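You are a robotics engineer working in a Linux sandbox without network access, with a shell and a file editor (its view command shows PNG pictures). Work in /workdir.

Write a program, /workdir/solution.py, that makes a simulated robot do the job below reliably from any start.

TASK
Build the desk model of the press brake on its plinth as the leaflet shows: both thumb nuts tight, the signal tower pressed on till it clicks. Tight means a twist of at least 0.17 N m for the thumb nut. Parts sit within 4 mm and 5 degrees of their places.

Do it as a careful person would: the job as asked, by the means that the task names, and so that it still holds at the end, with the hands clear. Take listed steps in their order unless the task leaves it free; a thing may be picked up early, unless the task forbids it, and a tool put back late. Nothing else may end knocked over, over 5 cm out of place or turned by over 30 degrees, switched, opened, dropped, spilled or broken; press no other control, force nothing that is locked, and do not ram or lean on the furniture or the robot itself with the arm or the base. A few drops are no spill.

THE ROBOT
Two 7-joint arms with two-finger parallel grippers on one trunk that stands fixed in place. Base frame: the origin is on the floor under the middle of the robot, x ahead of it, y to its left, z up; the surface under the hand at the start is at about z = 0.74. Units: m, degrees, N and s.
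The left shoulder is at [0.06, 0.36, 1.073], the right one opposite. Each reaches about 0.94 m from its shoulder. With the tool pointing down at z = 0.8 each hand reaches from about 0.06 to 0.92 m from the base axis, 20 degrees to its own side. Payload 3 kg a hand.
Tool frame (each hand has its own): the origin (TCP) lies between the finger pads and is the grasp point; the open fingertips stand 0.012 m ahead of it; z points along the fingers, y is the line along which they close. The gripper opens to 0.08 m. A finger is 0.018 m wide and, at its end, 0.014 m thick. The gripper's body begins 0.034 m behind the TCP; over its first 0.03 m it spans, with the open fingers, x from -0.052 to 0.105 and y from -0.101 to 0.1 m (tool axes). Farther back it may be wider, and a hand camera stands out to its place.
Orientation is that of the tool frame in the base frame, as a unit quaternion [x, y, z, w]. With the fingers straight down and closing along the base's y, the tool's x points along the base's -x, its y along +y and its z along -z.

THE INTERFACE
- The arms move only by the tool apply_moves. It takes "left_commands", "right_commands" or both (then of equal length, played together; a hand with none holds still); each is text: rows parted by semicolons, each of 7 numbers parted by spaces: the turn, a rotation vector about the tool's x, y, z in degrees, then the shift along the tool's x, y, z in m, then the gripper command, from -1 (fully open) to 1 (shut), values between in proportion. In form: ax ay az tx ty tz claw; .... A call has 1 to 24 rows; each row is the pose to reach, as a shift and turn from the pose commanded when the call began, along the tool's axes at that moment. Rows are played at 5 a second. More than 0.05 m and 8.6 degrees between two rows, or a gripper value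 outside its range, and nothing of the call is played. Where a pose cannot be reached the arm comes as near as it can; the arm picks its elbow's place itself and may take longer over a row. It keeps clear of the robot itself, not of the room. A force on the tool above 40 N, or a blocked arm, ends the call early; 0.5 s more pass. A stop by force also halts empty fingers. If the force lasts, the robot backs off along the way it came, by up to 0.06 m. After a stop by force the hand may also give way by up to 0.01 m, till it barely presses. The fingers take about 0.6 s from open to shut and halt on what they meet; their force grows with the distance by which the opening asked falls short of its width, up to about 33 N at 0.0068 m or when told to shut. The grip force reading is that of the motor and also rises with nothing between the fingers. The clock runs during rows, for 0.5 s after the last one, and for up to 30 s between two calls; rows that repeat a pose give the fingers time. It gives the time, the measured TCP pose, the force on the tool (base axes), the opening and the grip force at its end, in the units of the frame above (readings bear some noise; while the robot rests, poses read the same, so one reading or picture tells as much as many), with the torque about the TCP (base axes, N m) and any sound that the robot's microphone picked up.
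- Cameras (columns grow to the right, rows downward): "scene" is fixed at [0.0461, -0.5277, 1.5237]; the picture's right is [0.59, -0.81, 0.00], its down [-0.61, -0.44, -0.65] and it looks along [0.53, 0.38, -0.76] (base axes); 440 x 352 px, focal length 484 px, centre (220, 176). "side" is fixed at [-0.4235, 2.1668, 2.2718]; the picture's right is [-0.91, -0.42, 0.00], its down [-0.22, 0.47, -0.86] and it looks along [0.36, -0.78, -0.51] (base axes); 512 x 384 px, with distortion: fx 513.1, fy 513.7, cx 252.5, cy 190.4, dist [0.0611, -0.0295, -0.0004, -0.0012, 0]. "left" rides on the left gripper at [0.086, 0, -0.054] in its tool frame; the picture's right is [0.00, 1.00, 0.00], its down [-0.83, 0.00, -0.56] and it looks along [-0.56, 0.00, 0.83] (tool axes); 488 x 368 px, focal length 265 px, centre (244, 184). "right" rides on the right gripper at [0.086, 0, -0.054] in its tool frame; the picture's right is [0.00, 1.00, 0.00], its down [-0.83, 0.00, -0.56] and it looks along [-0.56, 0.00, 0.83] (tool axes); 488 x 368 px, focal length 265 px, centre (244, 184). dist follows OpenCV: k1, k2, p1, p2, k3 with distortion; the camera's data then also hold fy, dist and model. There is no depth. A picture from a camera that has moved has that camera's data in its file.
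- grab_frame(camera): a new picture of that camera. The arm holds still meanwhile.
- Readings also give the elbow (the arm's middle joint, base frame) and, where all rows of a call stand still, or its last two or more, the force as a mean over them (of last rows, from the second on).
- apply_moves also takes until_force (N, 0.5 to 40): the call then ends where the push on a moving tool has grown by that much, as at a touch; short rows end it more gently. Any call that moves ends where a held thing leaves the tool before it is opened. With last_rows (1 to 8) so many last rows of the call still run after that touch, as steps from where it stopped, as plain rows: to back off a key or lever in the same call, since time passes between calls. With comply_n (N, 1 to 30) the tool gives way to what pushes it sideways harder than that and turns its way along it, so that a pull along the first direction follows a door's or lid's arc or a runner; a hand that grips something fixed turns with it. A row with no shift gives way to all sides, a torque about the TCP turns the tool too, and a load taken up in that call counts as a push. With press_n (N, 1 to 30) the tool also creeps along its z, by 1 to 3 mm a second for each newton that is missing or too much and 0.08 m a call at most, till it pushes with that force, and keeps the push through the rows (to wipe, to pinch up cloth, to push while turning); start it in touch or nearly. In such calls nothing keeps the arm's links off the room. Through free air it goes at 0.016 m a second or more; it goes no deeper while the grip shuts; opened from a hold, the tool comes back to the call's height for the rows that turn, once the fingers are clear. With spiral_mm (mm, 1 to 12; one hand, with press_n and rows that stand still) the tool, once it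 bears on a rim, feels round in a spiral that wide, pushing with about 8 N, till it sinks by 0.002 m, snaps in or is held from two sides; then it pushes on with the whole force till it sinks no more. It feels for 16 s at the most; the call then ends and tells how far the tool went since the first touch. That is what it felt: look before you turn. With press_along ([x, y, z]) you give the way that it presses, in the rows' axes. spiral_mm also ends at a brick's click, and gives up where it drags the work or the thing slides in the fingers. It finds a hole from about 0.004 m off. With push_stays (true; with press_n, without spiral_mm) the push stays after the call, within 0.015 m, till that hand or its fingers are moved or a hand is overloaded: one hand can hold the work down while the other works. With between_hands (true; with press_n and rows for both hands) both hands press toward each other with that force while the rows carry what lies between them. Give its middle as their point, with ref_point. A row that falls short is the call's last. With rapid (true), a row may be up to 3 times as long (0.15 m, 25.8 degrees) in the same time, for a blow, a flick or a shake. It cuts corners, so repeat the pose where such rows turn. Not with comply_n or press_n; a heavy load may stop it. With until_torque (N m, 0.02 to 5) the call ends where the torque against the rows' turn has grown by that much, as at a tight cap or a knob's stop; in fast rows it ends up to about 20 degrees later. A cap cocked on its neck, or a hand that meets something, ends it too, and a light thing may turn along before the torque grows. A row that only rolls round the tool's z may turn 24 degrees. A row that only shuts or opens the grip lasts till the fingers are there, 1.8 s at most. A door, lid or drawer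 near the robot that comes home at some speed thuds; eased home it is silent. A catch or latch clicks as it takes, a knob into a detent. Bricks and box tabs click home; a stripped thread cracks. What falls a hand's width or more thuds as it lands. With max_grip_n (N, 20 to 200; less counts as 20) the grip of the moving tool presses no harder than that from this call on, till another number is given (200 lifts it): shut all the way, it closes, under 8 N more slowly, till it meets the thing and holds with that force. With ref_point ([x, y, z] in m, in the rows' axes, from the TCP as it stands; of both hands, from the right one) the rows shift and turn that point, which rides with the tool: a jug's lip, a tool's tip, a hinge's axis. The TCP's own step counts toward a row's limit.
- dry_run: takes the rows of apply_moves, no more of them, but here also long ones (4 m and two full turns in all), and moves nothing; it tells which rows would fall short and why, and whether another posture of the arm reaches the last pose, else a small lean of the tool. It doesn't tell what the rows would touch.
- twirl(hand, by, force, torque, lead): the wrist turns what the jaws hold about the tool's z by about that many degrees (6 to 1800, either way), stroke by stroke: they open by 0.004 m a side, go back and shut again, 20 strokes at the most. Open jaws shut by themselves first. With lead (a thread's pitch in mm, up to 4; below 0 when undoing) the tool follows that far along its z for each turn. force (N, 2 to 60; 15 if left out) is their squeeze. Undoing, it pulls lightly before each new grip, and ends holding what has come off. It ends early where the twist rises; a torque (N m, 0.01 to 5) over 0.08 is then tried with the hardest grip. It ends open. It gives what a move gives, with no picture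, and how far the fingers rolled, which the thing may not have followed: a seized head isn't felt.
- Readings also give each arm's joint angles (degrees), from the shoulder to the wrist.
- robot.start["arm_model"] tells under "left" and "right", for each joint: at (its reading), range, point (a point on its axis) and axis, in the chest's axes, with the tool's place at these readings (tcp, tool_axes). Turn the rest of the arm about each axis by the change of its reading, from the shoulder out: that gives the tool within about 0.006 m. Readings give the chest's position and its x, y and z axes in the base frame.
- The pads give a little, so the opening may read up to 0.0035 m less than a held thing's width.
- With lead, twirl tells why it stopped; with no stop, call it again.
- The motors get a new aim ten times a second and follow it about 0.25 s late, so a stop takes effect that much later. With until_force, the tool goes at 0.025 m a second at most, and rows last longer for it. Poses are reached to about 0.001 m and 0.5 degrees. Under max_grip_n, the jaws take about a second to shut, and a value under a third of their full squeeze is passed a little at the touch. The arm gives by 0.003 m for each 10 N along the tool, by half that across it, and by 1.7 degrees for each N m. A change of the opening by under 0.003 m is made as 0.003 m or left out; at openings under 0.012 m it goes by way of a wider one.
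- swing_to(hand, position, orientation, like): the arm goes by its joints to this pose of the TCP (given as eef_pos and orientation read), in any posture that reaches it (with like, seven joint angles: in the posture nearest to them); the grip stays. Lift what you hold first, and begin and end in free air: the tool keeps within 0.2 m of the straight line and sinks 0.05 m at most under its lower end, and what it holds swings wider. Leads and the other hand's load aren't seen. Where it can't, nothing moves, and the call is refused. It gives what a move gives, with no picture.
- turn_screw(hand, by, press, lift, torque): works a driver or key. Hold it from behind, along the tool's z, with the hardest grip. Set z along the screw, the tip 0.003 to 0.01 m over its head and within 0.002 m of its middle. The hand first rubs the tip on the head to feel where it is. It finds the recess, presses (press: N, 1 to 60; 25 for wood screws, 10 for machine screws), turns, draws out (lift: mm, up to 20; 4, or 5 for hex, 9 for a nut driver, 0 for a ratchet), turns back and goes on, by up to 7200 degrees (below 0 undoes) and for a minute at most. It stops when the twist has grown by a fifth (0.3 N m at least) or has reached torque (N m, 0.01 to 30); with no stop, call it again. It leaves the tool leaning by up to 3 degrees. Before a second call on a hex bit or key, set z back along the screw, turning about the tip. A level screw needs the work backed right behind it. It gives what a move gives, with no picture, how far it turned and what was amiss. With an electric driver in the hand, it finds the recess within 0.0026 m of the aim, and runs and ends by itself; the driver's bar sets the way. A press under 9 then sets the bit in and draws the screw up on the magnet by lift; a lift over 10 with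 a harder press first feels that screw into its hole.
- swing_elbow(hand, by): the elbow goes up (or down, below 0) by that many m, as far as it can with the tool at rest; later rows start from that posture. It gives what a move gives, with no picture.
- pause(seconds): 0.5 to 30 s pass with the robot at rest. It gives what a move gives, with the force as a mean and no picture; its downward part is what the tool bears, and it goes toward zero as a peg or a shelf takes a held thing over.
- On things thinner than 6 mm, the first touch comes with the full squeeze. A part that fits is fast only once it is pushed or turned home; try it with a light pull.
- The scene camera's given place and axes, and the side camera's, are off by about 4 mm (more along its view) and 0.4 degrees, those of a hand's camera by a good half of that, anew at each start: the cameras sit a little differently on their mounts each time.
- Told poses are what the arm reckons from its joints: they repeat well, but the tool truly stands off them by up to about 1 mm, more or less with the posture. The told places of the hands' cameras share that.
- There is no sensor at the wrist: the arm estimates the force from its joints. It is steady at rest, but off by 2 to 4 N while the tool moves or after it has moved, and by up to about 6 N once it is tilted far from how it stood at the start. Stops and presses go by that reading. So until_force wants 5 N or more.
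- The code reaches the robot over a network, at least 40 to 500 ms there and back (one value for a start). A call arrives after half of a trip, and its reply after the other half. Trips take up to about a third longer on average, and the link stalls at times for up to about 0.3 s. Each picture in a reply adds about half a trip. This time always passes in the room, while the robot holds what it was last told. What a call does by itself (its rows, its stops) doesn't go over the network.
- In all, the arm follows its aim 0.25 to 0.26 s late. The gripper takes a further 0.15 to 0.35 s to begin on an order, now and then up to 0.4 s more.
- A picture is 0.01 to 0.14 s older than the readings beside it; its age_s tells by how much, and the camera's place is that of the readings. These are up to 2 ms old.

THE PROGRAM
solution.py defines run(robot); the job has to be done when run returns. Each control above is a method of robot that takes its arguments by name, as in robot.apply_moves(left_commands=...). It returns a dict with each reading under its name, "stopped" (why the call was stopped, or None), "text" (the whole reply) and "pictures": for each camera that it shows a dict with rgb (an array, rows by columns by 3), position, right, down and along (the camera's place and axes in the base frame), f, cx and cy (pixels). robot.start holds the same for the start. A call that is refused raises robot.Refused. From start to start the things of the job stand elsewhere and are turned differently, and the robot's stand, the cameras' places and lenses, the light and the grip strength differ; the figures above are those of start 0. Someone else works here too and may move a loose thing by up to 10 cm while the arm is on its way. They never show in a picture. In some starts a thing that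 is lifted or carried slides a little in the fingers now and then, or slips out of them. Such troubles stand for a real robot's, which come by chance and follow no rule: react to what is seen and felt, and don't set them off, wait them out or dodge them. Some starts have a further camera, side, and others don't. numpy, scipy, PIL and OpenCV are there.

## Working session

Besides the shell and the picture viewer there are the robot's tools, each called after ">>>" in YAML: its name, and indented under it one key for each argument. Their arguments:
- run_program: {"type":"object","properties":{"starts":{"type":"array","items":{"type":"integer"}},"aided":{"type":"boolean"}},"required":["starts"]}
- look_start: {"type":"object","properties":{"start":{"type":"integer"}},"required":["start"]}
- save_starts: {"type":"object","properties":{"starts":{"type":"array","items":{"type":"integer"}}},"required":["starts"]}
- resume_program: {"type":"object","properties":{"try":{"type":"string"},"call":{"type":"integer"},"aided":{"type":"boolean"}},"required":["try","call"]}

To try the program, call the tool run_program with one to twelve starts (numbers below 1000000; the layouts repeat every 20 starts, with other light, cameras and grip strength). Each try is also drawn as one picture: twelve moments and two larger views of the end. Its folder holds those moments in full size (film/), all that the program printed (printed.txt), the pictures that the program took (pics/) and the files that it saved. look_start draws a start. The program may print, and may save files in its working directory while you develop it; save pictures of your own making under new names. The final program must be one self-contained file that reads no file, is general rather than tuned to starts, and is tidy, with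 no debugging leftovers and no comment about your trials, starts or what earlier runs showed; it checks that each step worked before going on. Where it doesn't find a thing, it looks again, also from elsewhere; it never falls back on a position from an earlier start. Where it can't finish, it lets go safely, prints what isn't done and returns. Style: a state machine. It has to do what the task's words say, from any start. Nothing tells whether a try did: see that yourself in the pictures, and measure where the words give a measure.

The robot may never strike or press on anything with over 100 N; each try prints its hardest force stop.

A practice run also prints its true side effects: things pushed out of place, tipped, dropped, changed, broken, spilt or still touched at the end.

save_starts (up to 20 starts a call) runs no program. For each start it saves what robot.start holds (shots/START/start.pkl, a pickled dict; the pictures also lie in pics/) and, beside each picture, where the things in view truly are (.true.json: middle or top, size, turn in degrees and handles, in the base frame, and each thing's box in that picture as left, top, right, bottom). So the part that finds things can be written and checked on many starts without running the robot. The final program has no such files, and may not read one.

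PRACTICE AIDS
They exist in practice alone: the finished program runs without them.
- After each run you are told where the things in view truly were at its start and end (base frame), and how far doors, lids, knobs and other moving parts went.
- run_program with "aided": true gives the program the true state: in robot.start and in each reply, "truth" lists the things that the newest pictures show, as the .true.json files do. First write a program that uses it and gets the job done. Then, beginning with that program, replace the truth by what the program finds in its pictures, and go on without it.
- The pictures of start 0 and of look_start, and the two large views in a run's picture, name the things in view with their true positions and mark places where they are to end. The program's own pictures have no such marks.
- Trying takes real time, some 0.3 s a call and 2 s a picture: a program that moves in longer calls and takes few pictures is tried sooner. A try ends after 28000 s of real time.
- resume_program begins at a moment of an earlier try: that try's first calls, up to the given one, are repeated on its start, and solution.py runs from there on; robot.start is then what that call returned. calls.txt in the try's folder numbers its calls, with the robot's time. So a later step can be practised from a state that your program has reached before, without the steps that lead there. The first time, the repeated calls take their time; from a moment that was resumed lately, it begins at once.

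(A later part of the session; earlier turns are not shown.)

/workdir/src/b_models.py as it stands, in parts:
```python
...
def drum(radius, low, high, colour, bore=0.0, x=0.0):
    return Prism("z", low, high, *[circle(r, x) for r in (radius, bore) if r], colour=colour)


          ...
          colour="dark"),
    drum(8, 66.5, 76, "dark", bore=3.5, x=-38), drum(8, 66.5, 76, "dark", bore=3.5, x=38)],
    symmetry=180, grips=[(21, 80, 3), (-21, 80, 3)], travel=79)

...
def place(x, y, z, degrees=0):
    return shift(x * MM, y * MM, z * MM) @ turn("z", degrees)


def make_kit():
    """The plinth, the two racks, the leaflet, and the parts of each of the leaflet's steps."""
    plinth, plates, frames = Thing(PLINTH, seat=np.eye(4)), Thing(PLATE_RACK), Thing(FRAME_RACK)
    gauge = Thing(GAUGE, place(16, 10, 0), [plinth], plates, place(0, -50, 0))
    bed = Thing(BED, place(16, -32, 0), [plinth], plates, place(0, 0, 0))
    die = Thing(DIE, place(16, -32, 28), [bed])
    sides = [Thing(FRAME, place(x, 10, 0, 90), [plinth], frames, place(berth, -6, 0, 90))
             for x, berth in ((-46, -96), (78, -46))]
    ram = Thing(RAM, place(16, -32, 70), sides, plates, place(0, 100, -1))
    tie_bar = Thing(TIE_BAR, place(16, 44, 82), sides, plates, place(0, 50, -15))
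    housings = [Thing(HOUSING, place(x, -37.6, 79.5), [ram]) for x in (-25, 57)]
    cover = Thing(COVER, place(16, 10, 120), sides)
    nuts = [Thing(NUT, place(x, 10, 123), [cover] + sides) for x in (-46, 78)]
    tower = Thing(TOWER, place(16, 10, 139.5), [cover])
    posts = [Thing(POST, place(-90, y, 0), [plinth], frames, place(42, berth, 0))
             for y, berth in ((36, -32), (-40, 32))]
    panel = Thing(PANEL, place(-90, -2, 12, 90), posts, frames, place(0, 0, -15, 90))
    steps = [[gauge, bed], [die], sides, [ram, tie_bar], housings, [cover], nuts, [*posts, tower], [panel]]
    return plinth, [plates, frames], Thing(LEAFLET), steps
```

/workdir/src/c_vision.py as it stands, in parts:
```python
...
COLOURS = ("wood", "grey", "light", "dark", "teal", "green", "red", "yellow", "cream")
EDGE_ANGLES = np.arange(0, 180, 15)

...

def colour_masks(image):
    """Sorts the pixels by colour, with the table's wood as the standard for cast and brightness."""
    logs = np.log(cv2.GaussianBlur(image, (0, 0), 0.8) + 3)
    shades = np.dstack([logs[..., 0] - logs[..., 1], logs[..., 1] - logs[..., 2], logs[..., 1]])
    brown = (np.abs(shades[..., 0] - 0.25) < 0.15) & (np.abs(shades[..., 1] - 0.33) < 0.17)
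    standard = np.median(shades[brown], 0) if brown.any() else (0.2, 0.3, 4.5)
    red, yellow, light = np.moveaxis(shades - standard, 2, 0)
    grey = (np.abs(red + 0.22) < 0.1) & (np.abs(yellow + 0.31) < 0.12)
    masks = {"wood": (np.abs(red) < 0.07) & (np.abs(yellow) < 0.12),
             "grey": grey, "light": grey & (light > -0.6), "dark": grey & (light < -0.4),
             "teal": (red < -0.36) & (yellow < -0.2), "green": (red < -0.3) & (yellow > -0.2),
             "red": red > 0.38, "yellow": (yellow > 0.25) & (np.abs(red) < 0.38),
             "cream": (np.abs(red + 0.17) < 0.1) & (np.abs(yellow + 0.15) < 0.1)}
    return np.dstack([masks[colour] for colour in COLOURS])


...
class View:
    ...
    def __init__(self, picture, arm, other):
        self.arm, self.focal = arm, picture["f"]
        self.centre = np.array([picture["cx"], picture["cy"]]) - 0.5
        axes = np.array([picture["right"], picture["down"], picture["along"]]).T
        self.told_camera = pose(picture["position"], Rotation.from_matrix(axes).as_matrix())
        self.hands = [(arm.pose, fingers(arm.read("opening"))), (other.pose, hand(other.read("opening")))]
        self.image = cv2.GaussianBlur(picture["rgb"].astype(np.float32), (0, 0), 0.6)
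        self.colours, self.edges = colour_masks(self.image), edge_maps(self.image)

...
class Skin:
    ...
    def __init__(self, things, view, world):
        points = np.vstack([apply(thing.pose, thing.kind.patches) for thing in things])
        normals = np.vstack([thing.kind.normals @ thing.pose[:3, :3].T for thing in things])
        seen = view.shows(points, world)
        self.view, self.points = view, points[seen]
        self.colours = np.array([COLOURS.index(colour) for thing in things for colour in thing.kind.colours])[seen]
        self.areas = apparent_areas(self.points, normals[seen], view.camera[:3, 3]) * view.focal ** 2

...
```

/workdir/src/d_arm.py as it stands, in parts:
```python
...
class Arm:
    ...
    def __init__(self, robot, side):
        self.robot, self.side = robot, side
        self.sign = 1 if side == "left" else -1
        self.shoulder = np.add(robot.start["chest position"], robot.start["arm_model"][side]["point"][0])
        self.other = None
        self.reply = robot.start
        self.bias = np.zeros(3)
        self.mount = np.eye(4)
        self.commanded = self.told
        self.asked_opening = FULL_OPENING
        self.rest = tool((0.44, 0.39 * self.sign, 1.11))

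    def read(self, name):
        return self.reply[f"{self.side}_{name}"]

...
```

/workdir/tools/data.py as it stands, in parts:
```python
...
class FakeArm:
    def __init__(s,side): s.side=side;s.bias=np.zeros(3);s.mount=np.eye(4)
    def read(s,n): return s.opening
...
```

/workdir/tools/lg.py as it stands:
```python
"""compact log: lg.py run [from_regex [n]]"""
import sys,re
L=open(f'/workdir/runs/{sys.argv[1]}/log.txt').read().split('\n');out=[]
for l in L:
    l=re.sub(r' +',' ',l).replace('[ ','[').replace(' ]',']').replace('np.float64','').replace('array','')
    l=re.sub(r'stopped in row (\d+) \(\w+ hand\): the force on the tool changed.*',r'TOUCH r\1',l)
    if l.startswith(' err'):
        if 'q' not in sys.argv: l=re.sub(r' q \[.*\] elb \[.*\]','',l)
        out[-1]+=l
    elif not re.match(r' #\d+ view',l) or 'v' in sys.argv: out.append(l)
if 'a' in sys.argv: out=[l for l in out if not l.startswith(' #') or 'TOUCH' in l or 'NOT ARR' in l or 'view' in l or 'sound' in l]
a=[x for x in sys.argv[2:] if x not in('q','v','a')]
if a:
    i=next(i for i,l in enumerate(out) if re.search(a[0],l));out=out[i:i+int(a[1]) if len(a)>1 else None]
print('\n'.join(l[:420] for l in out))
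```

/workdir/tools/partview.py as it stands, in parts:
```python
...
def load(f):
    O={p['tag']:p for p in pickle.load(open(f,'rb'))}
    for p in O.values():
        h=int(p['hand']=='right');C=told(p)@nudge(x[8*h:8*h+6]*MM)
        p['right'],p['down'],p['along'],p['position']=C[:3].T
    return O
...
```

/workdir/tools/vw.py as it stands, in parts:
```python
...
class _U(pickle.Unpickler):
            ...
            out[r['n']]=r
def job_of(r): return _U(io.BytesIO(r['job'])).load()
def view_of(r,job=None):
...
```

```bash
cd /workdir; python tools/lg.py $(basename runs/015*) | cut -c1-250 | sed -E 's/ err \[[^]]*\]//'
```

```text
 #392 1252s r {'press_n': 28} [698.4 -4.1 920.7] F [-6.1 -3.5 28.1] Mz -0.02 o 12.9 g 39 heard: snap 
 #393 1254s r [698.7 -3.9 920.7] F [2. 1.1 0.7] Mz 0.02 o 19.8 g 0 
 #394 1256s r [698.5 -4.9 948.9] F [1.8 0.5 -0.7] Mz -0.25 o 19.8 g 0 NOT ARRIVED
 #395 1260s l [441.2 389.8 1109.8] F [0.6 -2. 1.3] Mz 0.02 o 79.5 g 0 
 #396 1261s l {'by': 0.1} [441.2 389.8 1109.7] F [0.5 -2.1 1.3] Mz 0.02 o 79.5 g 0 left hand out of reach, approached as far as the arm can: row 1
 #397 1262s l [441.2 389.8 1109.7] F [0.5 -2.1 1.3] Mz 0.03 o 79.5 g 0 
 #398 1264s r [728.2 -58.6 941.8] F [0.4 -0.4 0.] Mz -0.01 o 30.9 g 0 
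 #399 1267s r [728.1 -58.6 896.9] F [1.2 -1.2 1.2] Mz 0.11 o 30.9 g 0 
 #400 1269s r [728.2 -59.1 896.7] F [0.4 -0.8 -0.6] Mz -0.12 o 30.9 g 0 
 #401 1270s r [728.4 -58.6 896.9] F [1.3 -0.3 -0.1] Mz -0.1 o 23.1 g 39 
 #402 1274s r [728.9 -58.5 897.7] F [1.2 -0.6 0.3] Mz -0.09 o 22.5 g 38 
 #403 1275s r [728. -59.4 897.8] F [0.5 -0.7 0.5] Mz -0.08 o 30.6 g 0 
 #404 1278s r [728.4 -59.6 898.1] F [1. 0.4 -1.3] Mz -0.02 o 30.6 g 0 
 #405 1280s r [728.5 -59.6 897.9] F [1.6 1. -1.5] Mz -0.09 o 23.7 g 8 
 #406 1283s r [728.6 -59. 898.7] F [-0.8 -0.8 0.5] Mz -0.05 o 23.4 g 12 
 #407 1285s r [728.7 -58.9 898.7] F [0.2 -0.3 0.4] Mz -0.06 o 31.5 g 0 
 #408 1288s r [728.5 -59.1 897.3] F [1.3 -1.1 0.1] Mz -0.06 o 31.5 g 0 
 #409 1290s r [728.4 -59.3 898.2] F [1.3 -0.8 0.4] Mz -0.14 o 23.4 g 12 
 #410 1293s r [728.4 -58.6 899.] F [1. -0.5 0.1] Mz -0.04 o 23.4 g 11 
 #411 1294s r [728.5 -58.8 899.1] F [1.2 -0.5 0.1] Mz -0.03 o 31.5 g 0 
[(87.0, [0.881, 0.895]), (135.0, [0.883, 0.897])]
 #413 1296s r [728.8 -58.8 899.1] F [0.9 -0.8 -0.6] Mz -0.13 o 31.5 g 0 
 #414 1298s r [728.6 -59. 899.] F [0.7 -0.9 -0.5] Mz -0.13 o 23.7 g 8 
 #415 1301s r [728.4 -59.2 898.5] F [1.5 -1.5 0.8] Mz 0.03 o 23.1 g 10 
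 #416 1303s r [728.4 -59.1 898.5] F [1.6 -2. 0.7] Mz -0.01 o 31.2 g 0 
[(87.0, [0.881, 0.895]), (-136.0, [0.882, 0.896])]
 #418 1306s r [727.8 -59.6 898.6] F [1.5 -0.3 1.6] Mz -0.1 o 31.2 g 0 
 #419 1308s r [728.4 -59.6 898.4] F [1. -0.4 1.6] Mz -0.1 o 23.4 g 9 
 #420 1311s r [728.5 -59.5 897.7] F [2.1 1.6 0.7] Mz -0.08 o 23.4 g 9 
 #421 1313s r [728.5 -59.6 897.7] F [1.7 0.9 0.7] Mz -0.06 o 31.5 g 0 
[(87.0, [0.881, 0.895]), (-37.0, [0.882, 0.896])]
 #423 1317s r [728.6 -59.8 897.6] F [1. 0.2 -0.3] Mz 0.01 o 31.5 g 0 
 #424 1318s r [728.6 -59.8 897.7] F [1.3 0.4 -0.3] Mz 0.01 o 23.7 g 12 
 #425 1322s r [728.3 -59.1 896.9] F [2.4 -2.2 0.5] Mz -0.17 o 23.7 g 12 
 #426 1323s r [728.3 -59.2 896.9] F [1.3 -1.8 0.6] Mz -0.14 o 30.6 g 0 
[(87.0, [0.881, 0.895]), (88.0, [0.881, 0.895])]
 #428 1327s r [728.5 -60.3 896.7] F [0.8 -1.5 -0.4] Mz -0.03 o 30.6 g 0 
 #429 1329s r [728.2 -59.4 897.] F [1. -1.5 -0.8] Mz -0.08 o 23.7 g 8 
 #430 1332s r [728.7 -59. 896.9] F [1. -1.4 0.7] Mz -0.08 o 23.4 g 9 
 #431 1334s r [728.7 -59.1 896.9] F [0.4 -0.8 0.3] Mz -0.08 o 31.5 g 0 
[(87.0, [0.881, 0.895]), (83.0, [0.881, 0.895])]
 #433 1337s r [729. -59.6 896.5] F [1.8 0.6 1.8] Mz -0.14 o 31.5 g 0 
 #434 1339s r [728.6 -59.2 896.9] F [1.6 0.2 1.3] Mz -0.04 o 23.4 g 19 
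 #435 1345s r {'until_torque': 0.3} [728.3 -58.9 896.8] F [0.6 1.1 0.1] Mz -0.02 o 23.4 g 19 
 #436 1346s r [728.3 -58.9 896.8] F [0.4 1.1 0.1] Mz -0.02 o 23.4 g 19 
 #437 1348s r [728.3 -58.9 896.8] F [0.6 1.2 0.3] Mz -0.06 o 31.2 g 0 
[(87.0, [0.881, 0.895]), (78.0, [0.881, 0.895])]
 #439 1350s r [728.3 -58.9 896.8] F [0.6 1.2 0.1] Mz -0.07 o 22.8 g 39 
 #440 1354s r {'until_torque': 0.3} [728.2 -58.4 896.8] F [1.8 -0.2 0.] Mz -0.21 o 22.5 g 39 stopped in row 12 (right hand): the torque grew by the amount asked; the commanded pose is now the measured one NOT ARRIVED
 #441 1356s r [728.2 -58.5 896.8] F [1.9 0.3 -0.5] Mz -0.15 o 22.5 g 39 
 #442 1357s r [728.2 -58.5 896.8] F [1.8 -0.1 -0.6] Mz -0.1 o 30.6 g 0 
[(87.0, [0.881, 0.895]), (71.0, [0.881, 0.895])]
 #444 1360s r [728.2 -58.4 896.8] F [1.8 -0.1 -0.5] Mz -0.08 o 22.5 g 39 
 #445 1362s r {'until_torque': 0.45} [728.3 -58.4 896.8] F [1.2 -1.2 -0.2] Mz -0.05 o 22.5 g 39 stopped in row 6 (right hand): the torque grew by the amount asked; the commanded pose is now the measured one NOT ARRIVED
 #446 1364s r [728.3 -58.4 896.8] F [1.3 -1.1 -0.2] Mz -0.08 o 22.5 g 39 
 #447 1365s r [728.2 -58.4 896.8] F [1.3 -1. -0.2] Mz -0.09 o 30.6 g 0 
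[(87.0, [0.881, 0.895]), (65.0, [0.881, 0.895])]
 #449 1368s r [728.2 -58.4 896.8] F [1.4 -1. -0.3] Mz -0.09 o 22.5 g 39 
 #450 1374s r {'until_torque': 0.6} [728.3 -58.9 897.] F [2.4 1.2 -0.2] Mz 0.12 o 23.1 g 39 
 #451 1375s r [728.1 -59. 897.] F [2. 1.2 0.] Mz 0.03 o 23.1 g 39 
 #452 1377s r [728.1 -59.3 896.8] F [0.7 0.2 -0.3] Mz -0.11 o 30.9 g 0 
[(87.0, [0.881, 0.895]), (63.0, [0.881, 0.895])]
 #454 1379s r [728.4 -59.4 897.] F [1.9 -0.1 -0.1] Mz -0.07 o 23.1 g 39 
 #455 1384s r {'until_torque': 1.5} [728.6 -59.2 896.9] F [1.7 0. 0.1] Mz 0.1 o 22.8 g 39 
 #456 1385s r [728.6 -59.2 896.9] F [1.6 0.4 0.1] Mz 0.09 o 22.8 g 39 
 #457 1387s r [728.6 -59.1 896.9] F [0.9 0.2 -0.1] Mz -0.03 o 30.9 g 0 
[(87.0, [0.881, 0.895]), (63.0, [0.881, 0.895])]
 #459 1389s r [728.2 -59.1 942.3] F [1. -0.9 -0.3] Mz -0.14 o 30.9 g 0 
CHOOSE @459 t=1389 cpu=2
APPROACH FIT fence panel right cost 5.6 pitch 16 grip [-21. 0. 82.] @459 t=1389 cpu=2
 #460 1394s r [636. -268.2 870.4] F [3. -0.8 0.2] Mz 0.0 o 18.9 g 0 
 align rack of frames 2 [0.2 0.02 -0. 0. 0. -0.02] e 0.88 c 0.98 
 align fence panel 1 [0.16 -0.06 0. 0.06 -0. -0.] e 0.88 c 0.79 truth-est [-0.39 0.55 -0.] yaw 0 tilt 0
GRASP fence panel @461 t=1394 cpu=3
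 #462 1397s r {'until_force': 10} [636.5 -268.5 825.1] F [1.7 0. 0.8] Mz 0.06 o 18.9 g 0 
 #463 1399s r [636.5 -268.5 825.3] F [1.7 0.1 0.9] Mz 0.05 o 2.1 g 39 
 #464 1401s r [636. -268.6 870.8] F [2.7 0.1 -1.5] Mz -0.23 o 2.1 g 39 
CARRY fence panel @464 t=1401 cpu=3
 #465 1407s r [618.7 71.7 956.1] F [1.3 0.3 0.4] Mz -0.02 o 2.1 g 39 
 #466 1408s r [618.7 71.6 956.1] F [0.9 -0.3 0.2] Mz -0.03 o 2.1 g 40 
 #467 1414s l [689. 168.8 986.5] F [0.8 -1.8 0.8] Mz 0.0 o 79.5 g 0 
 #468 1415s l [689. 168.8 986.7] F [0.8 -1.7 1.] Mz 0.0 o 79.5 g 0 
 #469 1416s l {'by': 0.1} [688.9 168.8 986.6] F [0.9 -1.9 0.9] Mz 0.0 o 79.5 g 0 left hand out of reach, approached as far as the arm can: row 1
 #470 1418s l [689. 168.8 986.6] F [0.8 -1.7 1.1] Mz 0.0 o 79.5 g 0 
AIM fence panel @470 t=1418 cpu=3
 align plinth 16 [0.03 -0.11 -0. 0. 0. 0.09] e 0.69 c 0.78 truth-est [-0.79 0.06 0.] yaw -0 tilt 0
 align plinth 16 [-0.3 -0.36 -0.19 0. 0. -0.17] e 0.74 c 0.80 truth-est [-0.49 0.42 0.19] yaw -0 tilt 0
 align plinth 16 [0.44 0.49 0.12 0. 0. 0.19] e 0.68 c 0.82 truth-est [-0.93 -0.07 0.07] yaw -0 tilt 0
 align fence post 1 [-0.04 -0.13 0. -0.01 0.12 0.] e 0.78 c 0.93 truth-est [0.45 -0.3 1.07] yaw -0 tilt 0
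 align fence post 1 [0.06 -0.05 0. 0.12 -0.08 -0.] e 0.83 c 0.96 truth-est [0.1 0.91 1.07] yaw -0 tilt 0
 align fence panel 1 [-0.61 0.97 0.24 0.37 0.23 0.48] e 0.76 c 0.58 truth-est [-0.2 0.78 -0.08] yaw 0 tilt 1
 align fence panel 1 [-1.22 0.84 0.31 0.35 0.43 0.35] e 0.76 c 0.62 truth-est [0.27 0.89 -0.13] yaw 0 tilt 1
 align fence panel 1 [0.23 0.12 -0.02 0.05 -0.08 0.1] e 0.76 c 0.64 truth-est [0.09 0.8 -0.11] yaw 0 tilt 1
INSERT fence panel @472 t=1418 cpu=6
 #473 1422s r [618.2 72. 938.6] F [1.6 -0.5 0.4] Mz 0.03 o 2.1 g 39 
 #474 1424s r [618.6 72. 935.2] F [2. -0.7 -0.5] Mz 0.14 o 2.1 g 39 
 #475 1429s r {'until_force': 7} [619.3 71.4 899.2] F [2.2 -0.7 0.] Mz 0.05 o 2.1 g 39 
 #476 1435s r {'until_force': 7} [618.6 71.3 863.8] F [2.9 -0.6 -0.6] Mz 0.11 o 2.1 g 39 
 #477 1438s r {'until_force': 7} [618.6 71.9 850.3] F [2.9 -1.3 -0.1] Mz 0.16 o 2.1 g 39 
INSPECT fence panel @477 t=1438 cpu=6
 #478 1440s r [618.5 71.9 850.3] F [2.7 -1.4 -0.3] Mz 0.15 o 8.1 g 0 
 #479 1441s r [618.3 71.2 895.5] F [2. -0.7 -1.1] Mz -0.2 o 8.1 g 0 
 #482 1448s l [440. 389. 1108.7] F [2.9 -1.1 2.3] Mz 0.1 o 79.5 g 0 
 #483 1449s l [440. 389. 1108.7] F [3. -1.1 2.4] Mz 0.1 o 79.5 g 0 
 #484 1450s l {'by': 0.1} [440. 389. 1108.7] F [3. -1.1 2.4] Mz 0.1 o 79.5 g 0 left hand out of reach, approached as far as the arm can: row 1
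 #485 1452s l [440. 389. 1108.7] F [3. -1.1 2.4] Mz 0.1 o 79.5 g 0 
 align plinth 16 [-0.09 0.14 -0. 0. 0. 0.02] e 0.66 c 0.71 truth-est [-0.84 -0.21 0.] yaw -0 tilt 0
 align plinth 16 [-0.35 -0.65 -0.02 0. 0. -0.14] e 0.74 c 0.74 truth-est [-0.49 0.44 0.02] yaw -0 tilt 0
 align plinth 16 [0.66 0.8 -0.02 0. 0. 0.02] e 0.66 c 0.74 truth-est [-1.15 -0.36 0.04] yaw -0 tilt 0
 align fence panel 1 [-0.11 0.27 -1.64 0.06 -0.08 -0.03] e 0.73 c 0.39 truth-est [0.42 0.96 -0.33] yaw -0 tilt 0
 align fence panel 1 [0.58 1.94 -2.45 1.39 -0.11 -0.15] e 0.77 c 0.40 truth-est [-0.26 0.19 0.5] yaw 0 tilt 0
CHOOSE @485 t=1452 cpu=8
FINISH fence panel @485 t=1452 cpu=8
 #486 1459s r [439.3 -390. 1110.3] F [1.5 0.3 0.1] Mz 0.0 o 8.1 g 0 
 #487 1460s r {'by': 0.1} [439.5 -389.6 1110.3] F [1.6 -0.6 0.5] Mz -0.08 o 8.1 g 0 right hand out of reach, approached as far as the arm can: row 1
 #488 1461s r [439.5 -390. 1110.3] F [1.4 -0.7 0.3] Mz -0.07 o 8.1 g 0 
```

```bash
cd /workdir && python - <<'E'
p='src/b_models.py';s=open(p).read()
s=s.replace('''drum(8, 66.5, 76, "dark", bore=3.5, x=-38), drum(8, 66.5, 76, "dark", bore=3.5, x=38)''','''drum(8, 67.3, 76, "dark", bore=3.5, x=-38), drum(8, 67.3, 76, "dark", bore=3.5, x=38)''')
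s=s.replace("travel=79","travel=81").replace("place(-90, -2, 12, 90)","place(-90, -2, 10.3, 90)")
open(p,'w').write(s)
p='src/c_vision.py';s=open(p).read()
s=s.replace('''        self.colours = np.array([COLOURS.index(colour) for thing in things for colour in thing.kind.colours])[seen]
''','''        self.colours = np.array([COLOURS.index(IN_ANY_LIGHT.get(colour, colour))
                                 for thing in things for colour in thing.kind.colours])[seen]
''')
s=s.replace('''EDGE_ANGLES =''','''IN_ANY_LIGHT = {"light": "grey", "dark": "grey"}
EDGE_ANGLES =''')
s=s.replace('''def colour_masks(image):
    """Sorts the pixels by colour, with the table's wood as the standard for cast and brightness."""''','''def colour_masks(image, woods):
    """Sorts the pixels by colour. The standard is the table's wood, whose shades in one camera gather in woods."""''')
s=s.replace('''    standard = np.median(shades[brown], 0) if brown.any() else (0.2, 0.3, 4.5)
    red, yellow, light = np.moveaxis(shades - standard, 2, 0)
''','''    woods.append(np.median(shades[brown], 0) if brown.any() else (0.2, 0.3, 4.5))
    red, yellow, light = np.moveaxis(shades - (*np.median(woods, 0)[:2], woods[-1][2]), 2, 0)
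''')
s=s.replace("colour_masks(self.image)","colour_masks(self.image, arm.woods)")
open(p,'w').write(s)
p='src/d_arm.py';s=open(p).read()
s=s.replace('''        self.mount = np.eye(4)
''','''        self.mount = np.eye(4)
        self.woods = []
''')
open(p,'w').write(s)
p='tools/vw.py';s=open(p).read()
s=s.replace("def job_of(r): return _U(io.BytesIO(r['job'])).load()","""def _fix(j):
    for a in j.arms: vars(a).setdefault('woods',[])
    return j
def job_of(r): return _fix(_U(io.BytesIO(r['job'])).load())
def ck(run,n=None):
    fs=sorted(glob.glob(f'/workdir/runs/{run}/ck_*.pkl'),key=lambda f:int(f.split('_')[-1][:-4]))
    return _fix(_U(open(fs[0] if n is None else f'/workdir/runs/{run}/ck_{n}.pkl','rb')).load())""")
open(p,'w').write(s)
p='tools/data.py';s=open(p).read()
s=s.replace("s.mount=np.eye(4)","s.mount=np.eye(4);s.woods=[]")
open(p,'w').write(s)
E
python build.py "_STOP=lambda job: True" "Job.finish=lambda s: State.DONE"
```

```text
1558 lines
```

>>> run_program:
  starts: [100,102,103,105,106,107,108,112,114,115,118,119]
  aided: true

```text
start 100: the program ran to its end; ended at 113 s after 66 calls; force stops 0; side effects: none; picture: runs/016_start100/film.png
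truly, at the start (base frame, m): model plinth middle [0.579, -0.025, 0.749], turned -84.0 degrees; model bed middle [0.63, 0.24, 0.772], turned -112.0 degrees; model die middle [0.756, -0.069, 0.748], turned 115.0 degrees; model back gauge middle [0.577, 0.261, 0.774], turned -112.0 degrees; side frame middle [0.627, -0.225, 0.815], turned -87.0 degrees; side frame middle [0.629, -0.275, 0.815], turned -87.0 degrees; tie bar middle [0.676, 0.221, 0.762], turned -112.0 degrees; model ram middle [0.722, 0.203, 0.775], turned -112.0 degrees; drive housing middle [0.441, -0.096, 0.76], turned -165.0 degrees; drive housing middle [0.463, 0.027, 0.76], turned -114.0 degrees; top cover middle [0.48, -0.341, 0.754], turned 159.0 degrees; fence post middle [0.611, -0.364, 0.796], turned -87.0 degrees; fence post middle [0.675, -0.361, 0.796], turned -87.0 degrees; fence panel middle [0.641, -0.321, 0.781], turned -87.0 degrees; thumb nut middle [0.475, -0.26, 0.747], turned -46.0 degrees; thumb nut middle [0.748, -0.377, 0.747], turned 77.0 degrees
truly, at the end (base frame, m): model plinth middle [0.579, -0.025, 0.749], turned -84.0 degrees; model bed middle [0.63, 0.24, 0.772], turned -112.0 degrees; model die middle [0.756, -0.069, 0.748], turned 115.0 degrees; model back gauge middle [0.577, 0.261, 0.774], turned -112.0 degrees; side frame middle [0.627, -0.225, 0.815], turned -87.0 degrees; side frame middle [0.629, -0.275, 0.815], turned -87.0 degrees; tie bar middle [0.676, 0.221, 0.762], turned -112.0 degrees; model ram middle [0.722, 0.203, 0.775], turned -112.0 degrees; drive housing middle [0.441, -0.096, 0.76], turned -165.0 degrees; drive housing middle [0.463, 0.027, 0.76], turned -114.0 degrees; top cover middle [0.48, -0.341, 0.754], turned 159.0 degrees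; fence post middle [0.611, -0.364, 0.796], turned -87.0 degrees; fence post middle [0.675, -0.361, 0.796], turned -87.0 degrees; fence panel middle [0.641, -0.321, 0.781], turned -87.0 degrees; thumb nut middle [0.475, -0.26, 0.747], turned -46.0 degrees; thumb nut middle [0.748, -0.377, 0.747], turned 77.0 degrees

start 102: the program ran to its end; ended at 111 s after 62 calls; force stops 0; side effects: none; picture: runs/016_start102/film.png
truly, at the start (base frame, m): model plinth middle [0.63, -0.026, 0.749], turned 173.0 degrees; model bed middle [0.727, 0.289, 0.772], turned -96.0 degrees; model die middle [0.564, 0.246, 0.748], turned 16.0 degrees; model back gauge middle [0.671, 0.295, 0.774], turned -96.0 degrees; side frame middle [0.726, -0.174, 0.815], turned -90.0 degrees; side frame middle [0.726, -0.224, 0.815], turned -90.0 degrees; tie bar middle [0.777, 0.283, 0.762], turned -96.0 degrees; model ram middle [0.826, 0.278, 0.775], turned -96.0 degrees; drive housing middle [0.611, -0.191, 0.76], turned 116.0 degrees; drive housing middle [0.535, -0.191, 0.76], turned -97.0 degrees; top cover middle [0.558, -0.282, 0.754], turned 175.0 degrees; fence post middle [0.703, -0.312, 0.796], turned -90.0 degrees; fence post middle [0.767, -0.312, 0.796], turned -90.0 degrees; fence panel middle [0.735, -0.27, 0.781], turned -90.0 degrees; thumb nut middle [0.531, -0.141, 0.747], turned 108.0 degrees; thumb nut middle [0.889, -0.307, 0.747], turned -166.0 degrees
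truly, at the end (base frame, m): model plinth middle [0.63, -0.026, 0.749], turned 173.0 degrees; model bed middle [0.727, 0.289, 0.772], turned -96.0 degrees; model die middle [0.564, 0.246, 0.748], turned 16.0 degrees; model back gauge middle [0.671, 0.295, 0.774], turned -96.0 degrees; side frame middle [0.726, -0.174, 0.815], turned -90.0 degrees; side frame middle [0.726, -0.224, 0.815], turned -90.0 degrees; tie bar middle [0.777, 0.283, 0.762], turned -96.0 degrees; model ram middle [0.826, 0.278, 0.775], turned -96.0 degrees; drive housing middle [0.611, -0.191, 0.76], turned 116.0 degrees; drive housing middle [0.535, -0.191, 0.76], turned -97.0 degrees; top cover middle [0.558, -0.282, 0.754], turned 175.0 degrees; fence post middle [0.703, -0.312, 0.796], turned -90.0 degrees; fence post middle [0.767, -0.312, 0.796], turned -90.0 degrees; thumb nut middle [0.531, -0.141, 0.747], turned 108.0 degrees; signal tower middle [0.661, 0.117, 0.755], turned 38.0 degrees; slotted block middle [0.735, -0.24, 0.748], turned -90.0 degrees

start 103: the program ran to its end; ended at 108 s after 58 calls; force stops 0; side effects: none; picture: runs/016_start103/film.png
truly, at the start (base frame, m): model plinth middle [0.804, -0.03, 0.749], turned 11.0 degrees; model bed middle [0.743, 0.218, 0.772], turned -91.0 degrees; model die middle [0.605, 0.28, 0.748], turned 48.0 degrees; model back gauge middle [0.686, 0.219, 0.774], turned -91.0 degrees; side frame middle [0.798, -0.225, 0.815], turned -105.0 degrees; side frame middle [0.785, -0.273, 0.815], turned -105.0 degrees; tie bar middle [0.793, 0.217, 0.762], turned -91.0 degrees; model ram middle [0.842, 0.216, 0.775], turned -91.0 degrees; drive housing middle [0.742, -0.149, 0.76], turned -12.0 degrees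; drive housing middle [0.61, -0.094, 0.76], turned -1.0 degrees; top cover middle [0.607, -0.332, 0.754], turned 81.0 degrees; fence post middle [0.74, -0.353, 0.796], turned -105.0 degrees; fence post middle [0.802, -0.369, 0.796], turned -105.0 degrees; fence panel middle [0.782, -0.32, 0.781], turned -105.0 degrees; thumb nut middle [0.811, 0.087, 0.747], turned 110.0 degrees; thumb nut middle [0.571, -0.138, 0.747], turned -115.0 degrees
truly, at the end (base frame, m): model plinth middle [0.804, -0.03, 0.749], turned 11.0 degrees; model bed middle [0.743, 0.218, 0.772], turned -91.0 degrees; model die middle [0.605, 0.28, 0.748], turned 48.0 degrees; model back gauge middle [0.686, 0.219, 0.774], turned -91.0 degrees; side frame middle [0.798, -0.225, 0.815], turned -105.0 degrees; side frame middle [0.785, -0.273, 0.815], turned -105.0 degrees; tie bar middle [0.793, 0.217, 0.762], turned -91.0 degrees; model ram middle [0.842, 0.216, 0.775], turned -91.0 degrees; drive housing middle [0.742, -0.149, 0.76], turned -12.0 degrees; drive housing middle [0.61, -0.094, 0.76], turned -1.0 degrees; top cover middle [0.607, -0.332, 0.754], turned 81.0 degrees; fence post middle [0.74, -0.353, 0.796], turned -105.0 degrees; fence panel middle [0.782, -0.32, 0.781], turned -105.0 degrees; thumb nut middle [0.811, 0.087, 0.747], turned 110.0 degrees; thumb nut middle [0.571, -0.138, 0.747], turned -115.0 degrees; signal tower middle [0.54, 0.025, 0.755], turned 116.0 degrees

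start 105: the program ran to its end; ended at 121 s after 62 calls; force stops 0; side effects: none; picture: runs/016_start105/film.png
truly, at the start (base frame, m): model plinth middle [0.664, 0.049, 0.749], turned -159.0 degrees; model bed middle [0.675, 0.345, 0.772], turned -122.0 degrees; model die middle [0.474, 0.167, 0.748], turned -100.0 degrees; model back gauge middle [0.627, 0.375, 0.774], turned -122.0 degrees; side frame middle [0.744, -0.14, 0.815], turned -96.0 degrees; side frame middle [0.738, -0.19, 0.815], turned -96.0 degrees; tie bar middle [0.718, 0.319, 0.762], turned -122.0 degrees; model ram middle [0.76, 0.293, 0.775], turned -122.0 degrees; drive housing middle [0.53, 0.234, 0.76], turned -137.0 degrees; drive housing middle [0.49, 0.082, 0.76], turned -134.0 degrees; top cover middle [0.578, -0.143, 0.754], turned -86.0 degrees; fence post middle [0.706, -0.275, 0.796], turned -96.0 degrees; fence post middle [0.769, -0.282, 0.796], turned -96.0 degrees; fence panel middle [0.742, -0.237, 0.781], turned -96.0 degrees; thumb nut middle [0.455, -0.12, 0.747], turned 67.0 degrees; thumb nut middle [0.466, -0.216, 0.747], turned -25.0 degrees
truly, at the end (base frame, m): model plinth middle [0.664, 0.049, 0.749], turned -159.0 degrees; model bed middle [0.675, 0.345, 0.772], turned -122.0 degrees; model die middle [0.474, 0.167, 0.748], turned -100.0 degrees; model back gauge middle [0.627, 0.375, 0.774], turned -122.0 degrees; side frame middle [0.744, -0.14, 0.815], turned -96.0 degrees; side frame middle [0.738, -0.19, 0.815], turned -96.0 degrees; tie bar middle [0.718, 0.319, 0.762], turned -122.0 degrees; model ram middle [0.76, 0.293, 0.775], turned -122.0 degrees; drive housing middle [0.53, 0.234, 0.76], turned -137.0 degrees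; drive housing middle [0.49, 0.082, 0.76], turned -134.0 degrees; top cover middle [0.578, -0.143, 0.754], turned -86.0 degrees; fence post middle [0.706, -0.275, 0.796], turned -96.0 degrees; fence panel middle [0.742, -0.237, 0.781], turned -96.0 degrees; thumb nut middle [0.455, -0.12, 0.747], turned 67.0 degrees; thumb nut middle [0.466, -0.216, 0.747], turned -25.0 degrees; signal tower middle [0.452, 0.389, 0.755], turned -164.0 degrees

start 106: the program ran to its end; ended at 104 s after 60 calls; force stops 0; side effects: none; picture: runs/016_start106/film.png
truly, at the start (base frame, m): model plinth middle [0.662, -0.015, 0.749], turned 91.0 degrees; model bed middle [0.644, 0.237, 0.772], turned -72.0 degrees; model die middle [0.508, -0.19, 0.748], turned -148.0 degrees; model back gauge middle [0.59, 0.219, 0.774], turned -72.0 degrees; side frame middle [0.676, -0.224, 0.815], turned -90.0 degrees; side frame middle [0.676, -0.274, 0.815], turned -90.0 degrees; tie bar middle [0.691, 0.253, 0.762], turned -72.0 degrees; model ram middle [0.738, 0.269, 0.775], turned -72.0 degrees; drive housing middle [0.779, 0.086, 0.76], turned 88.0 degrees; drive housing middle [0.809, 0.015, 0.76], turned -83.0 degrees; top cover middle [0.49, -0.349, 0.754], turned -108.0 degrees; fence post middle [0.653, -0.362, 0.796], turned -90.0 degrees; fence post middle [0.717, -0.362, 0.796], turned -90.0 degrees; fence panel middle [0.685, -0.32, 0.781], turned -90.0 degrees; thumb nut middle [0.772, -0.095, 0.747], turned -6.0 degrees; thumb nut middle [0.788, -0.412, 0.747], turned -166.0 degrees
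truly, at the end (base frame, m): model plinth middle [0.662, -0.015, 0.749], turned 91.0 degrees; model bed middle [0.644, 0.237, 0.772], turned -72.0 degrees; model die middle [0.508, -0.19, 0.748], turned -148.0 degrees; model back gauge middle [0.59, 0.219, 0.774], turned -72.0 degrees; side frame middle [0.676, -0.224, 0.815], turned -90.0 degrees; side frame middle [0.676, -0.274, 0.815], turned -90.0 degrees; tie bar middle [0.691, 0.253, 0.762], turned -72.0 degrees; model ram middle [0.738, 0.269, 0.775], turned -72.0 degrees; drive housing middle [0.779, 0.086, 0.76], turned 88.0 degrees; drive housing middle [0.809, 0.015, 0.76], turned -83.0 degrees; top cover middle [0.49, -0.349, 0.754], turned -108.0 degrees; fence post middle [0.653, -0.362, 0.796], turned -90.0 degrees; fence post middle [0.717, -0.362, 0.796], turned -90.0 degrees; fence panel middle [0.685, -0.32, 0.781], turned -90.0 degrees; thumb nut middle [0.772, -0.095, 0.747], turned -6.0 degrees; thumb nut middle [0.788, -0.412, 0.747], turned -166.0 degrees

start 107: the program ran to its end; ended at 117 s after 62 calls; force stops 0; side effects: none; picture: runs/016_start107/film.png
truly, at the start (base frame, m): model plinth middle [0.661, 0.113, 0.749], turned 170.0 degrees; model bed middle [0.653, 0.314, 0.772], turned -101.0 degrees; model die middle [0.488, -0.024, 0.748], turned -106.0 degrees; model back gauge middle [0.598, 0.325, 0.774], turned -101.0 degrees; side frame middle [0.695, -0.114, 0.815], turned -99.0 degrees; side frame middle [0.687, -0.164, 0.815], turned -99.0 degrees; tie bar middle [0.702, 0.304, 0.762], turned -101.0 degrees; model ram middle [0.751, 0.294, 0.775], turned -101.0 degrees; drive housing middle [0.6, 0.0, 0.76], turned -51.0 degrees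; drive housing middle [0.445, 0.227, 0.76], turned -91.0 degrees; top cover middle [0.494, -0.176, 0.754], turned -142.0 degrees; fence post middle [0.651, -0.247, 0.796], turned -99.0 degrees; fence post middle [0.714, -0.257, 0.796], turned -99.0 degrees; fence panel middle [0.689, -0.211, 0.781], turned -99.0 degrees; thumb nut middle [0.426, -0.078, 0.747], turned -129.0 degrees; thumb nut middle [0.509, 0.209, 0.747], turned -18.0 degrees
truly, at the end (base frame, m): model plinth middle [0.661, 0.113, 0.749], turned 170.0 degrees; model bed middle [0.653, 0.314, 0.772], turned -101.0 degrees; model die middle [0.488, -0.024, 0.748], turned -106.0 degrees; model back gauge middle [0.598, 0.325, 0.774], turned -101.0 degrees; side frame middle [0.695, -0.114, 0.815], turned -99.0 degrees; side frame middle [0.687, -0.164, 0.815], turned -99.0 degrees; tie bar middle [0.702, 0.304, 0.762], turned -101.0 degrees; model ram middle [0.751, 0.294, 0.775], turned -101.0 degrees; drive housing middle [0.6, 0.0, 0.76], turned -51.0 degrees; drive housing middle [0.445, 0.227, 0.76], turned -91.0 degrees; top cover middle [0.494, -0.176, 0.754], turned -142.0 degrees; fence post middle [0.651, -0.247, 0.796], turned -99.0 degrees; fence post middle [0.714, -0.257, 0.796], turned -99.0 degrees; fence panel middle [0.689, -0.211, 0.781], turned -99.0 degrees; thumb nut middle [0.426, -0.078, 0.747], turned -129.0 degrees; thumb nut middle [0.509, 0.209, 0.747], turned -18.0 degrees

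start 108: the program ran to its end; ended at 103 s after 60 calls; force stops 0; side effects: none; picture: runs/016_start108/film.png
truly, at the start (base frame, m): model plinth middle [0.708, 0.023, 0.749], turned -88.0 degrees; model bed middle [0.722, 0.263, 0.772], turned -103.0 degrees; model die middle [0.531, 0.209, 0.748], turned -118.0 degrees; model back gauge middle [0.667, 0.276, 0.774], turned -103.0 degrees; side frame middle [0.775, -0.196, 0.815], turned -103.0 degrees; side frame middle [0.764, -0.245, 0.815], turned -103.0 degrees; tie bar middle [0.771, 0.252, 0.762], turned -103.0 degrees; model ram middle [0.819, 0.241, 0.775], turned -103.0 degrees; drive housing middle [0.823, -0.033, 0.76], turned -179.0 degrees; drive housing middle [0.505, -0.112, 0.76], turned 116.0 degrees; top cover middle [0.632, -0.368, 0.754], turned 101.0 degrees; fence post middle [0.722, -0.325, 0.796], turned -103.0 degrees; fence post middle [0.784, -0.34, 0.796], turned -103.0 degrees; fence panel middle [0.762, -0.292, 0.781], turned -103.0 degrees; thumb nut middle [0.587, -0.165, 0.747], turned -45.0 degrees; thumb nut middle [0.594, 0.187, 0.747], turned 80.0 degrees
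truly, at the end (base frame, m): model plinth middle [0.708, 0.023, 0.749], turned -88.0 degrees; model bed middle [0.722, 0.263, 0.772], turned -103.0 degrees; model die middle [0.531, 0.209, 0.748], turned -118.0 degrees; model back gauge middle [0.667, 0.276, 0.774], turned -103.0 degrees; side frame middle [0.775, -0.196, 0.815], turned -103.0 degrees; side frame middle [0.764, -0.245, 0.815], turned -103.0 degrees; tie bar middle [0.771, 0.252, 0.762], turned -103.0 degrees; model ram middle [0.819, 0.241, 0.775], turned -103.0 degrees; drive housing middle [0.823, -0.033, 0.76], turned -179.0 degrees; drive housing middle [0.505, -0.112, 0.76], turned 116.0 degrees; top cover middle [0.632, -0.368, 0.754], turned 101.0 degrees; fence post middle [0.722, -0.325, 0.796], turned -103.0 degrees; fence post middle [0.784, -0.34, 0.796], turned -103.0 degrees; fence panel middle [0.762, -0.292, 0.781], turned -103.0 degrees; thumb nut middle [0.587, -0.165, 0.747], turned -45.0 degrees; thumb nut middle [0.594, 0.187, 0.747], turned 80.0 degrees

start 112: the program ran to its end; ended at 109 s after 56 calls; force stops 0; side effects: none; picture: runs/016_start112/film.png
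truly, at the start (base frame, m): model plinth middle [0.707, -0.079, 0.749], turned 175.0 degrees; model bed middle [0.645, 0.173, 0.772], turned -64.0 degrees; model die middle [0.495, 0.165, 0.748], turned 74.0 degrees; model back gauge middle [0.593, 0.148, 0.774], turned -64.0 degrees; side frame middle [0.706, -0.252, 0.815], turned -85.0 degrees; side frame middle [0.711, -0.302, 0.815], turned -85.0 degrees; tie bar middle [0.69, 0.195, 0.762], turned -64.0 degrees; model ram middle [0.734, 0.216, 0.775], turned -64.0 degrees; drive housing middle [0.433, -0.061, 0.76], turned -114.0 degrees; drive housing middle [0.561, -0.266, 0.76], turned -149.0 degrees; top cover middle [0.521, -0.403, 0.754], turned -38.0 degrees; fence post middle [0.695, -0.392, 0.796], turned -85.0 degrees; fence post middle [0.759, -0.386, 0.796], turned -85.0 degrees; fence panel middle [0.723, -0.347, 0.781], turned -85.0 degrees; thumb nut middle [0.432, -0.172, 0.747], turned 31.0 degrees; thumb nut middle [0.51, -0.008, 0.747], turned 28.0 degrees
truly, at the end (base frame, m): model plinth middle [0.707, -0.079, 0.749], turned 175.0 degrees; model bed middle [0.645, 0.173, 0.772], turned -64.0 degrees; model die middle [0.495, 0.165, 0.748], turned 74.0 degrees; model back gauge middle [0.593, 0.148, 0.774], turned -64.0 degrees; side frame middle [0.706, -0.252, 0.815], turned -85.0 degrees; side frame middle [0.711, -0.302, 0.815], turned -85.0 degrees; tie bar middle [0.69, 0.195, 0.762], turned -64.0 degrees; model ram middle [0.734, 0.216, 0.775], turned -64.0 degrees; drive housing middle [0.433, -0.061, 0.76], turned -114.0 degrees; drive housing middle [0.561, -0.266, 0.76], turned -149.0 degrees; top cover middle [0.521, -0.403, 0.754], turned -38.0 degrees; fence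 post middle [0.695, -0.392, 0.796], turned -85.0 degrees; fence post middle [0.759, -0.386, 0.796], turned -85.0 degrees; fence panel middle [0.723, -0.347, 0.781], turned -85.0 degrees; thumb nut middle [0.432, -0.172, 0.747], turned 31.0 degrees; thumb nut middle [0.51, -0.008, 0.747], turned 28.0 degrees

start 114: the program ran to its end; ended at 101 s after 58 calls; force stops 0; side effects: none; picture: runs/016_start114/film.png
truly, at the start (base frame, m): model plinth middle [0.747, 0.01, 0.749], turned -90.0 degrees; model bed middle [0.622, 0.283, 0.772], turned -116.0 degrees; model die middle [0.617, -0.014, 0.748], turned -89.0 degrees; model back gauge middle [0.571, 0.308, 0.774], turned -116.0 degrees; side frame middle [0.789, -0.195, 0.815], turned -90.0 degrees; side frame middle [0.789, -0.245, 0.815], turned -90.0 degrees; tie bar middle [0.667, 0.261, 0.762], turned -116.0 degrees; model ram middle [0.711, 0.24, 0.775], turned -116.0 degrees; drive housing middle [0.861, -0.08, 0.76], turned 153.0 degrees; drive housing middle [0.566, -0.023, 0.76], turned 160.0 degrees; top cover middle [0.579, -0.327, 0.754], turned -97.0 degrees; fence post middle [0.767, -0.333, 0.796], turned -90.0 degrees; fence post middle [0.831, -0.333, 0.796], turned -90.0 degrees; fence panel middle [0.799, -0.291, 0.781], turned -90.0 degrees; thumb nut middle [0.681, -0.212, 0.747], turned 119.0 degrees; thumb nut middle [0.581, -0.153, 0.747], turned -3.0 degrees
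truly, at the end (base frame, m): model plinth middle [0.747, 0.01, 0.749], turned -90.0 degrees; model bed middle [0.622, 0.283, 0.772], turned -116.0 degrees; model die middle [0.617, -0.014, 0.748], turned -89.0 degrees; model back gauge middle [0.571, 0.308, 0.774], turned -116.0 degrees; side frame middle [0.789, -0.195, 0.815], turned -90.0 degrees; side frame middle [0.789, -0.245, 0.815], turned -90.0 degrees; tie bar middle [0.667, 0.261, 0.762], turned -116.0 degrees; model ram middle [0.711, 0.24, 0.775], turned -116.0 degrees; drive housing middle [0.861, -0.08, 0.76], turned 153.0 degrees; drive housing middle [0.566, -0.023, 0.76], turned 160.0 degrees; top cover middle [0.579, -0.327, 0.754], turned -97.0 degrees; fence post middle [0.767, -0.333, 0.796], turned -90.0 degrees; fence post middle [0.831, -0.333, 0.796], turned -90.0 degrees; fence panel middle [0.799, -0.291, 0.781], turned -90.0 degrees; thumb nut middle [0.681, -0.212, 0.747], turned 119.0 degrees; thumb nut middle [0.581, -0.153, 0.747], turned -3.0 degrees

start 115: the program ran to its end; ended at 118 s after 64 calls; force stops 0; side effects: none; picture: runs/016_start115/film.png
truly, at the start (base frame, m): model plinth middle [0.617, -0.003, 0.749], turned -55.0 degrees; model bed middle [0.703, 0.29, 0.772], turned -90.0 degrees; model die middle [0.784, 0.075, 0.748], turned -80.0 degrees; model back gauge middle [0.646, 0.291, 0.774], turned -90.0 degrees; side frame middle [0.681, -0.219, 0.815], turned -94.0 degrees; side frame middle [0.677, -0.269, 0.815], turned -94.0 degrees; tie bar middle [0.753, 0.29, 0.762], turned -90.0 degrees; model ram middle [0.802, 0.29, 0.775], turned -90.0 degrees; drive housing middle [0.565, 0.238, 0.76], turned 135.0 degrees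; drive housing middle [0.423, -0.103, 0.76], turned 110.0 degrees; top cover middle [0.5, -0.222, 0.754], turned 145.0 degrees; fence post middle [0.648, -0.356, 0.796], turned -94.0 degrees; fence post middle [0.712, -0.36, 0.796], turned -94.0 degrees; fence panel middle [0.683, -0.316, 0.781], turned -94.0 degrees; thumb nut middle [0.476, -0.11, 0.747], turned 85.0 degrees; thumb nut middle [0.808, -0.092, 0.747], turned -37.0 degrees
truly, at the end (base frame, m): model plinth middle [0.617, -0.003, 0.749], turned -55.0 degrees; model bed middle [0.703, 0.29, 0.772], turned -90.0 degrees; model die middle [0.784, 0.075, 0.748], turned -80.0 degrees; model back gauge middle [0.646, 0.291, 0.774], turned -90.0 degrees; side frame middle [0.681, -0.219, 0.815], turned -94.0 degrees; side frame middle [0.677, -0.269, 0.815], turned -94.0 degrees; tie bar middle [0.753, 0.29, 0.762], turned -90.0 degrees; model ram middle [0.802, 0.29, 0.775], turned -90.0 degrees; drive housing middle [0.565, 0.238, 0.76], turned 135.0 degrees; drive housing middle [0.423, -0.103, 0.76], turned 110.0 degrees; top cover middle [0.5, -0.222, 0.754], turned 145.0 degrees; fence post middle [0.648, -0.356, 0.796], turned -94.0 degrees; fence post middle [0.712, -0.36, 0.796], turned -94.0 degrees; fence panel middle [0.683, -0.316, 0.781], turned -94.0 degrees; thumb nut middle [0.476, -0.11, 0.747], turned 85.0 degrees; thumb nut middle [0.808, -0.092, 0.747], turned -37.0 degrees

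start 118: the program ran to its end; ended at 118 s after 64 calls; force stops 0; side effects: none; picture: runs/016_start118/film.png
truly, at the start (base frame, m): model plinth middle [0.597, -0.04, 0.749], turned -90.0 degrees; model bed middle [0.588, 0.197, 0.772], turned -98.0 degrees; model die middle [0.703, -0.1, 0.748], turned 62.0 degrees; model back gauge middle [0.532, 0.205, 0.774], turned -98.0 degrees; side frame middle [0.665, -0.22, 0.815], turned -78.0 degrees; side frame middle [0.675, -0.269, 0.815], turned -78.0 degrees; tie bar middle [0.638, 0.19, 0.762], turned -98.0 degrees; model ram middle [0.687, 0.183, 0.775], turned -98.0 degrees; drive housing middle [0.448, 0.136, 0.76], turned 111.0 degrees; drive housing middle [0.489, -0.02, 0.76], turned -172.0 degrees; top cover middle [0.454, -0.302, 0.754], turned -112.0 degrees; fence post middle [0.671, -0.36, 0.796], turned -78.0 degrees; fence post middle [0.733, -0.347, 0.796], turned -78.0 degrees; fence panel middle [0.694, -0.312, 0.781], turned -78.0 degrees; thumb nut middle [0.485, -0.111, 0.747], turned -67.0 degrees; thumb nut middle [0.406, 0.049, 0.747], turned 81.0 degrees
truly, at the end (base frame, m): model plinth middle [0.597, -0.04, 0.749], turned -90.0 degrees; model bed middle [0.588, 0.197, 0.772], turned -98.0 degrees; model die middle [0.703, -0.1, 0.748], turned 62.0 degrees; model back gauge middle [0.532, 0.205, 0.774], turned -98.0 degrees; side frame middle [0.665, -0.22, 0.815], turned -78.0 degrees; side frame middle [0.675, -0.269, 0.815], turned -78.0 degrees; tie bar middle [0.638, 0.19, 0.762], turned -98.0 degrees; model ram middle [0.687, 0.183, 0.775], turned -98.0 degrees; drive housing middle [0.448, 0.136, 0.76], turned 111.0 degrees; drive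 housing middle [0.489, -0.02, 0.76], turned -172.0 degrees; top cover middle [0.454, -0.302, 0.754], turned -112.0 degrees; fence post middle [0.671, -0.36, 0.796], turned -78.0 degrees; fence post middle [0.733, -0.347, 0.796], turned -78.0 degrees; fence panel middle [0.694, -0.312, 0.781], turned -78.0 degrees; thumb nut middle [0.485, -0.111, 0.747], turned -67.0 degrees; thumb nut middle [0.406, 0.049, 0.747], turned 81.0 degrees

start 119: the program ran to its end; ended at 111 s after 58 calls; force stops 0; side effects: none; picture: runs/016_start119/film.png
truly, at the start (base frame, m): model plinth middle [0.658, -0.05, 0.749], turned -7.0 degrees; model bed middle [0.603, 0.194, 0.772], turned -91.0 degrees; model die middle [0.399, 0.23, 0.748], turned 113.0 degrees; model back gauge middle [0.546, 0.195, 0.774], turned -91.0 degrees; side frame middle [0.698, -0.292, 0.815], turned -100.0 degrees; side frame middle [0.69, -0.341, 0.815], turned -100.0 degrees; tie bar middle [0.653, 0.193, 0.762], turned -91.0 degrees; model ram middle [0.703, 0.192, 0.775], turned -91.0 degrees; drive housing middle [0.616, -0.191, 0.76], turned -12.0 degrees; drive housing middle [0.389, 0.057, 0.76], turned -113.0 degrees; top cover middle [0.499, -0.387, 0.754], turned -174.0 degrees; fence post middle [0.652, -0.424, 0.796], turned -100.0 degrees; fence post middle [0.715, -0.435, 0.796], turned -100.0 degrees; fence panel middle [0.69, -0.388, 0.781], turned -100.0 degrees; thumb nut middle [0.441, -0.088, 0.747], turned -75.0 degrees; thumb nut middle [0.563, -0.259, 0.747], turned 129.0 degrees
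truly, at the end (base frame, m): model plinth middle [0.658, -0.05, 0.749], turned -7.0 degrees; model bed middle [0.603, 0.194, 0.772], turned -91.0 degrees; model die middle [0.399, 0.23, 0.748], turned 113.0 degrees; model back gauge middle [0.546, 0.195, 0.774], turned -91.0 degrees; side frame middle [0.698, -0.292, 0.815], turned -100.0 degrees; side frame middle [0.69, -0.341, 0.815], turned -100.0 degrees; tie bar middle [0.653, 0.193, 0.762], turned -91.0 degrees; model ram middle [0.703, 0.192, 0.775], turned -91.0 degrees; drive housing middle [0.616, -0.191, 0.76], turned -12.0 degrees; drive housing middle [0.389, 0.057, 0.76], turned -113.0 degrees; top cover middle [0.499, -0.387, 0.754], turned -174.0 degrees; fence post middle [0.652, -0.424, 0.796], turned -100.0 degrees; fence post middle [0.715, -0.435, 0.796], turned -100.0 degrees; fence panel middle [0.69, -0.388, 0.781], turned -100.0 degrees; thumb nut middle [0.441, -0.088, 0.747], turned -75.0 degrees; thumb nut middle [0.563, -0.259, 0.747], turned 129.0 degrees
```

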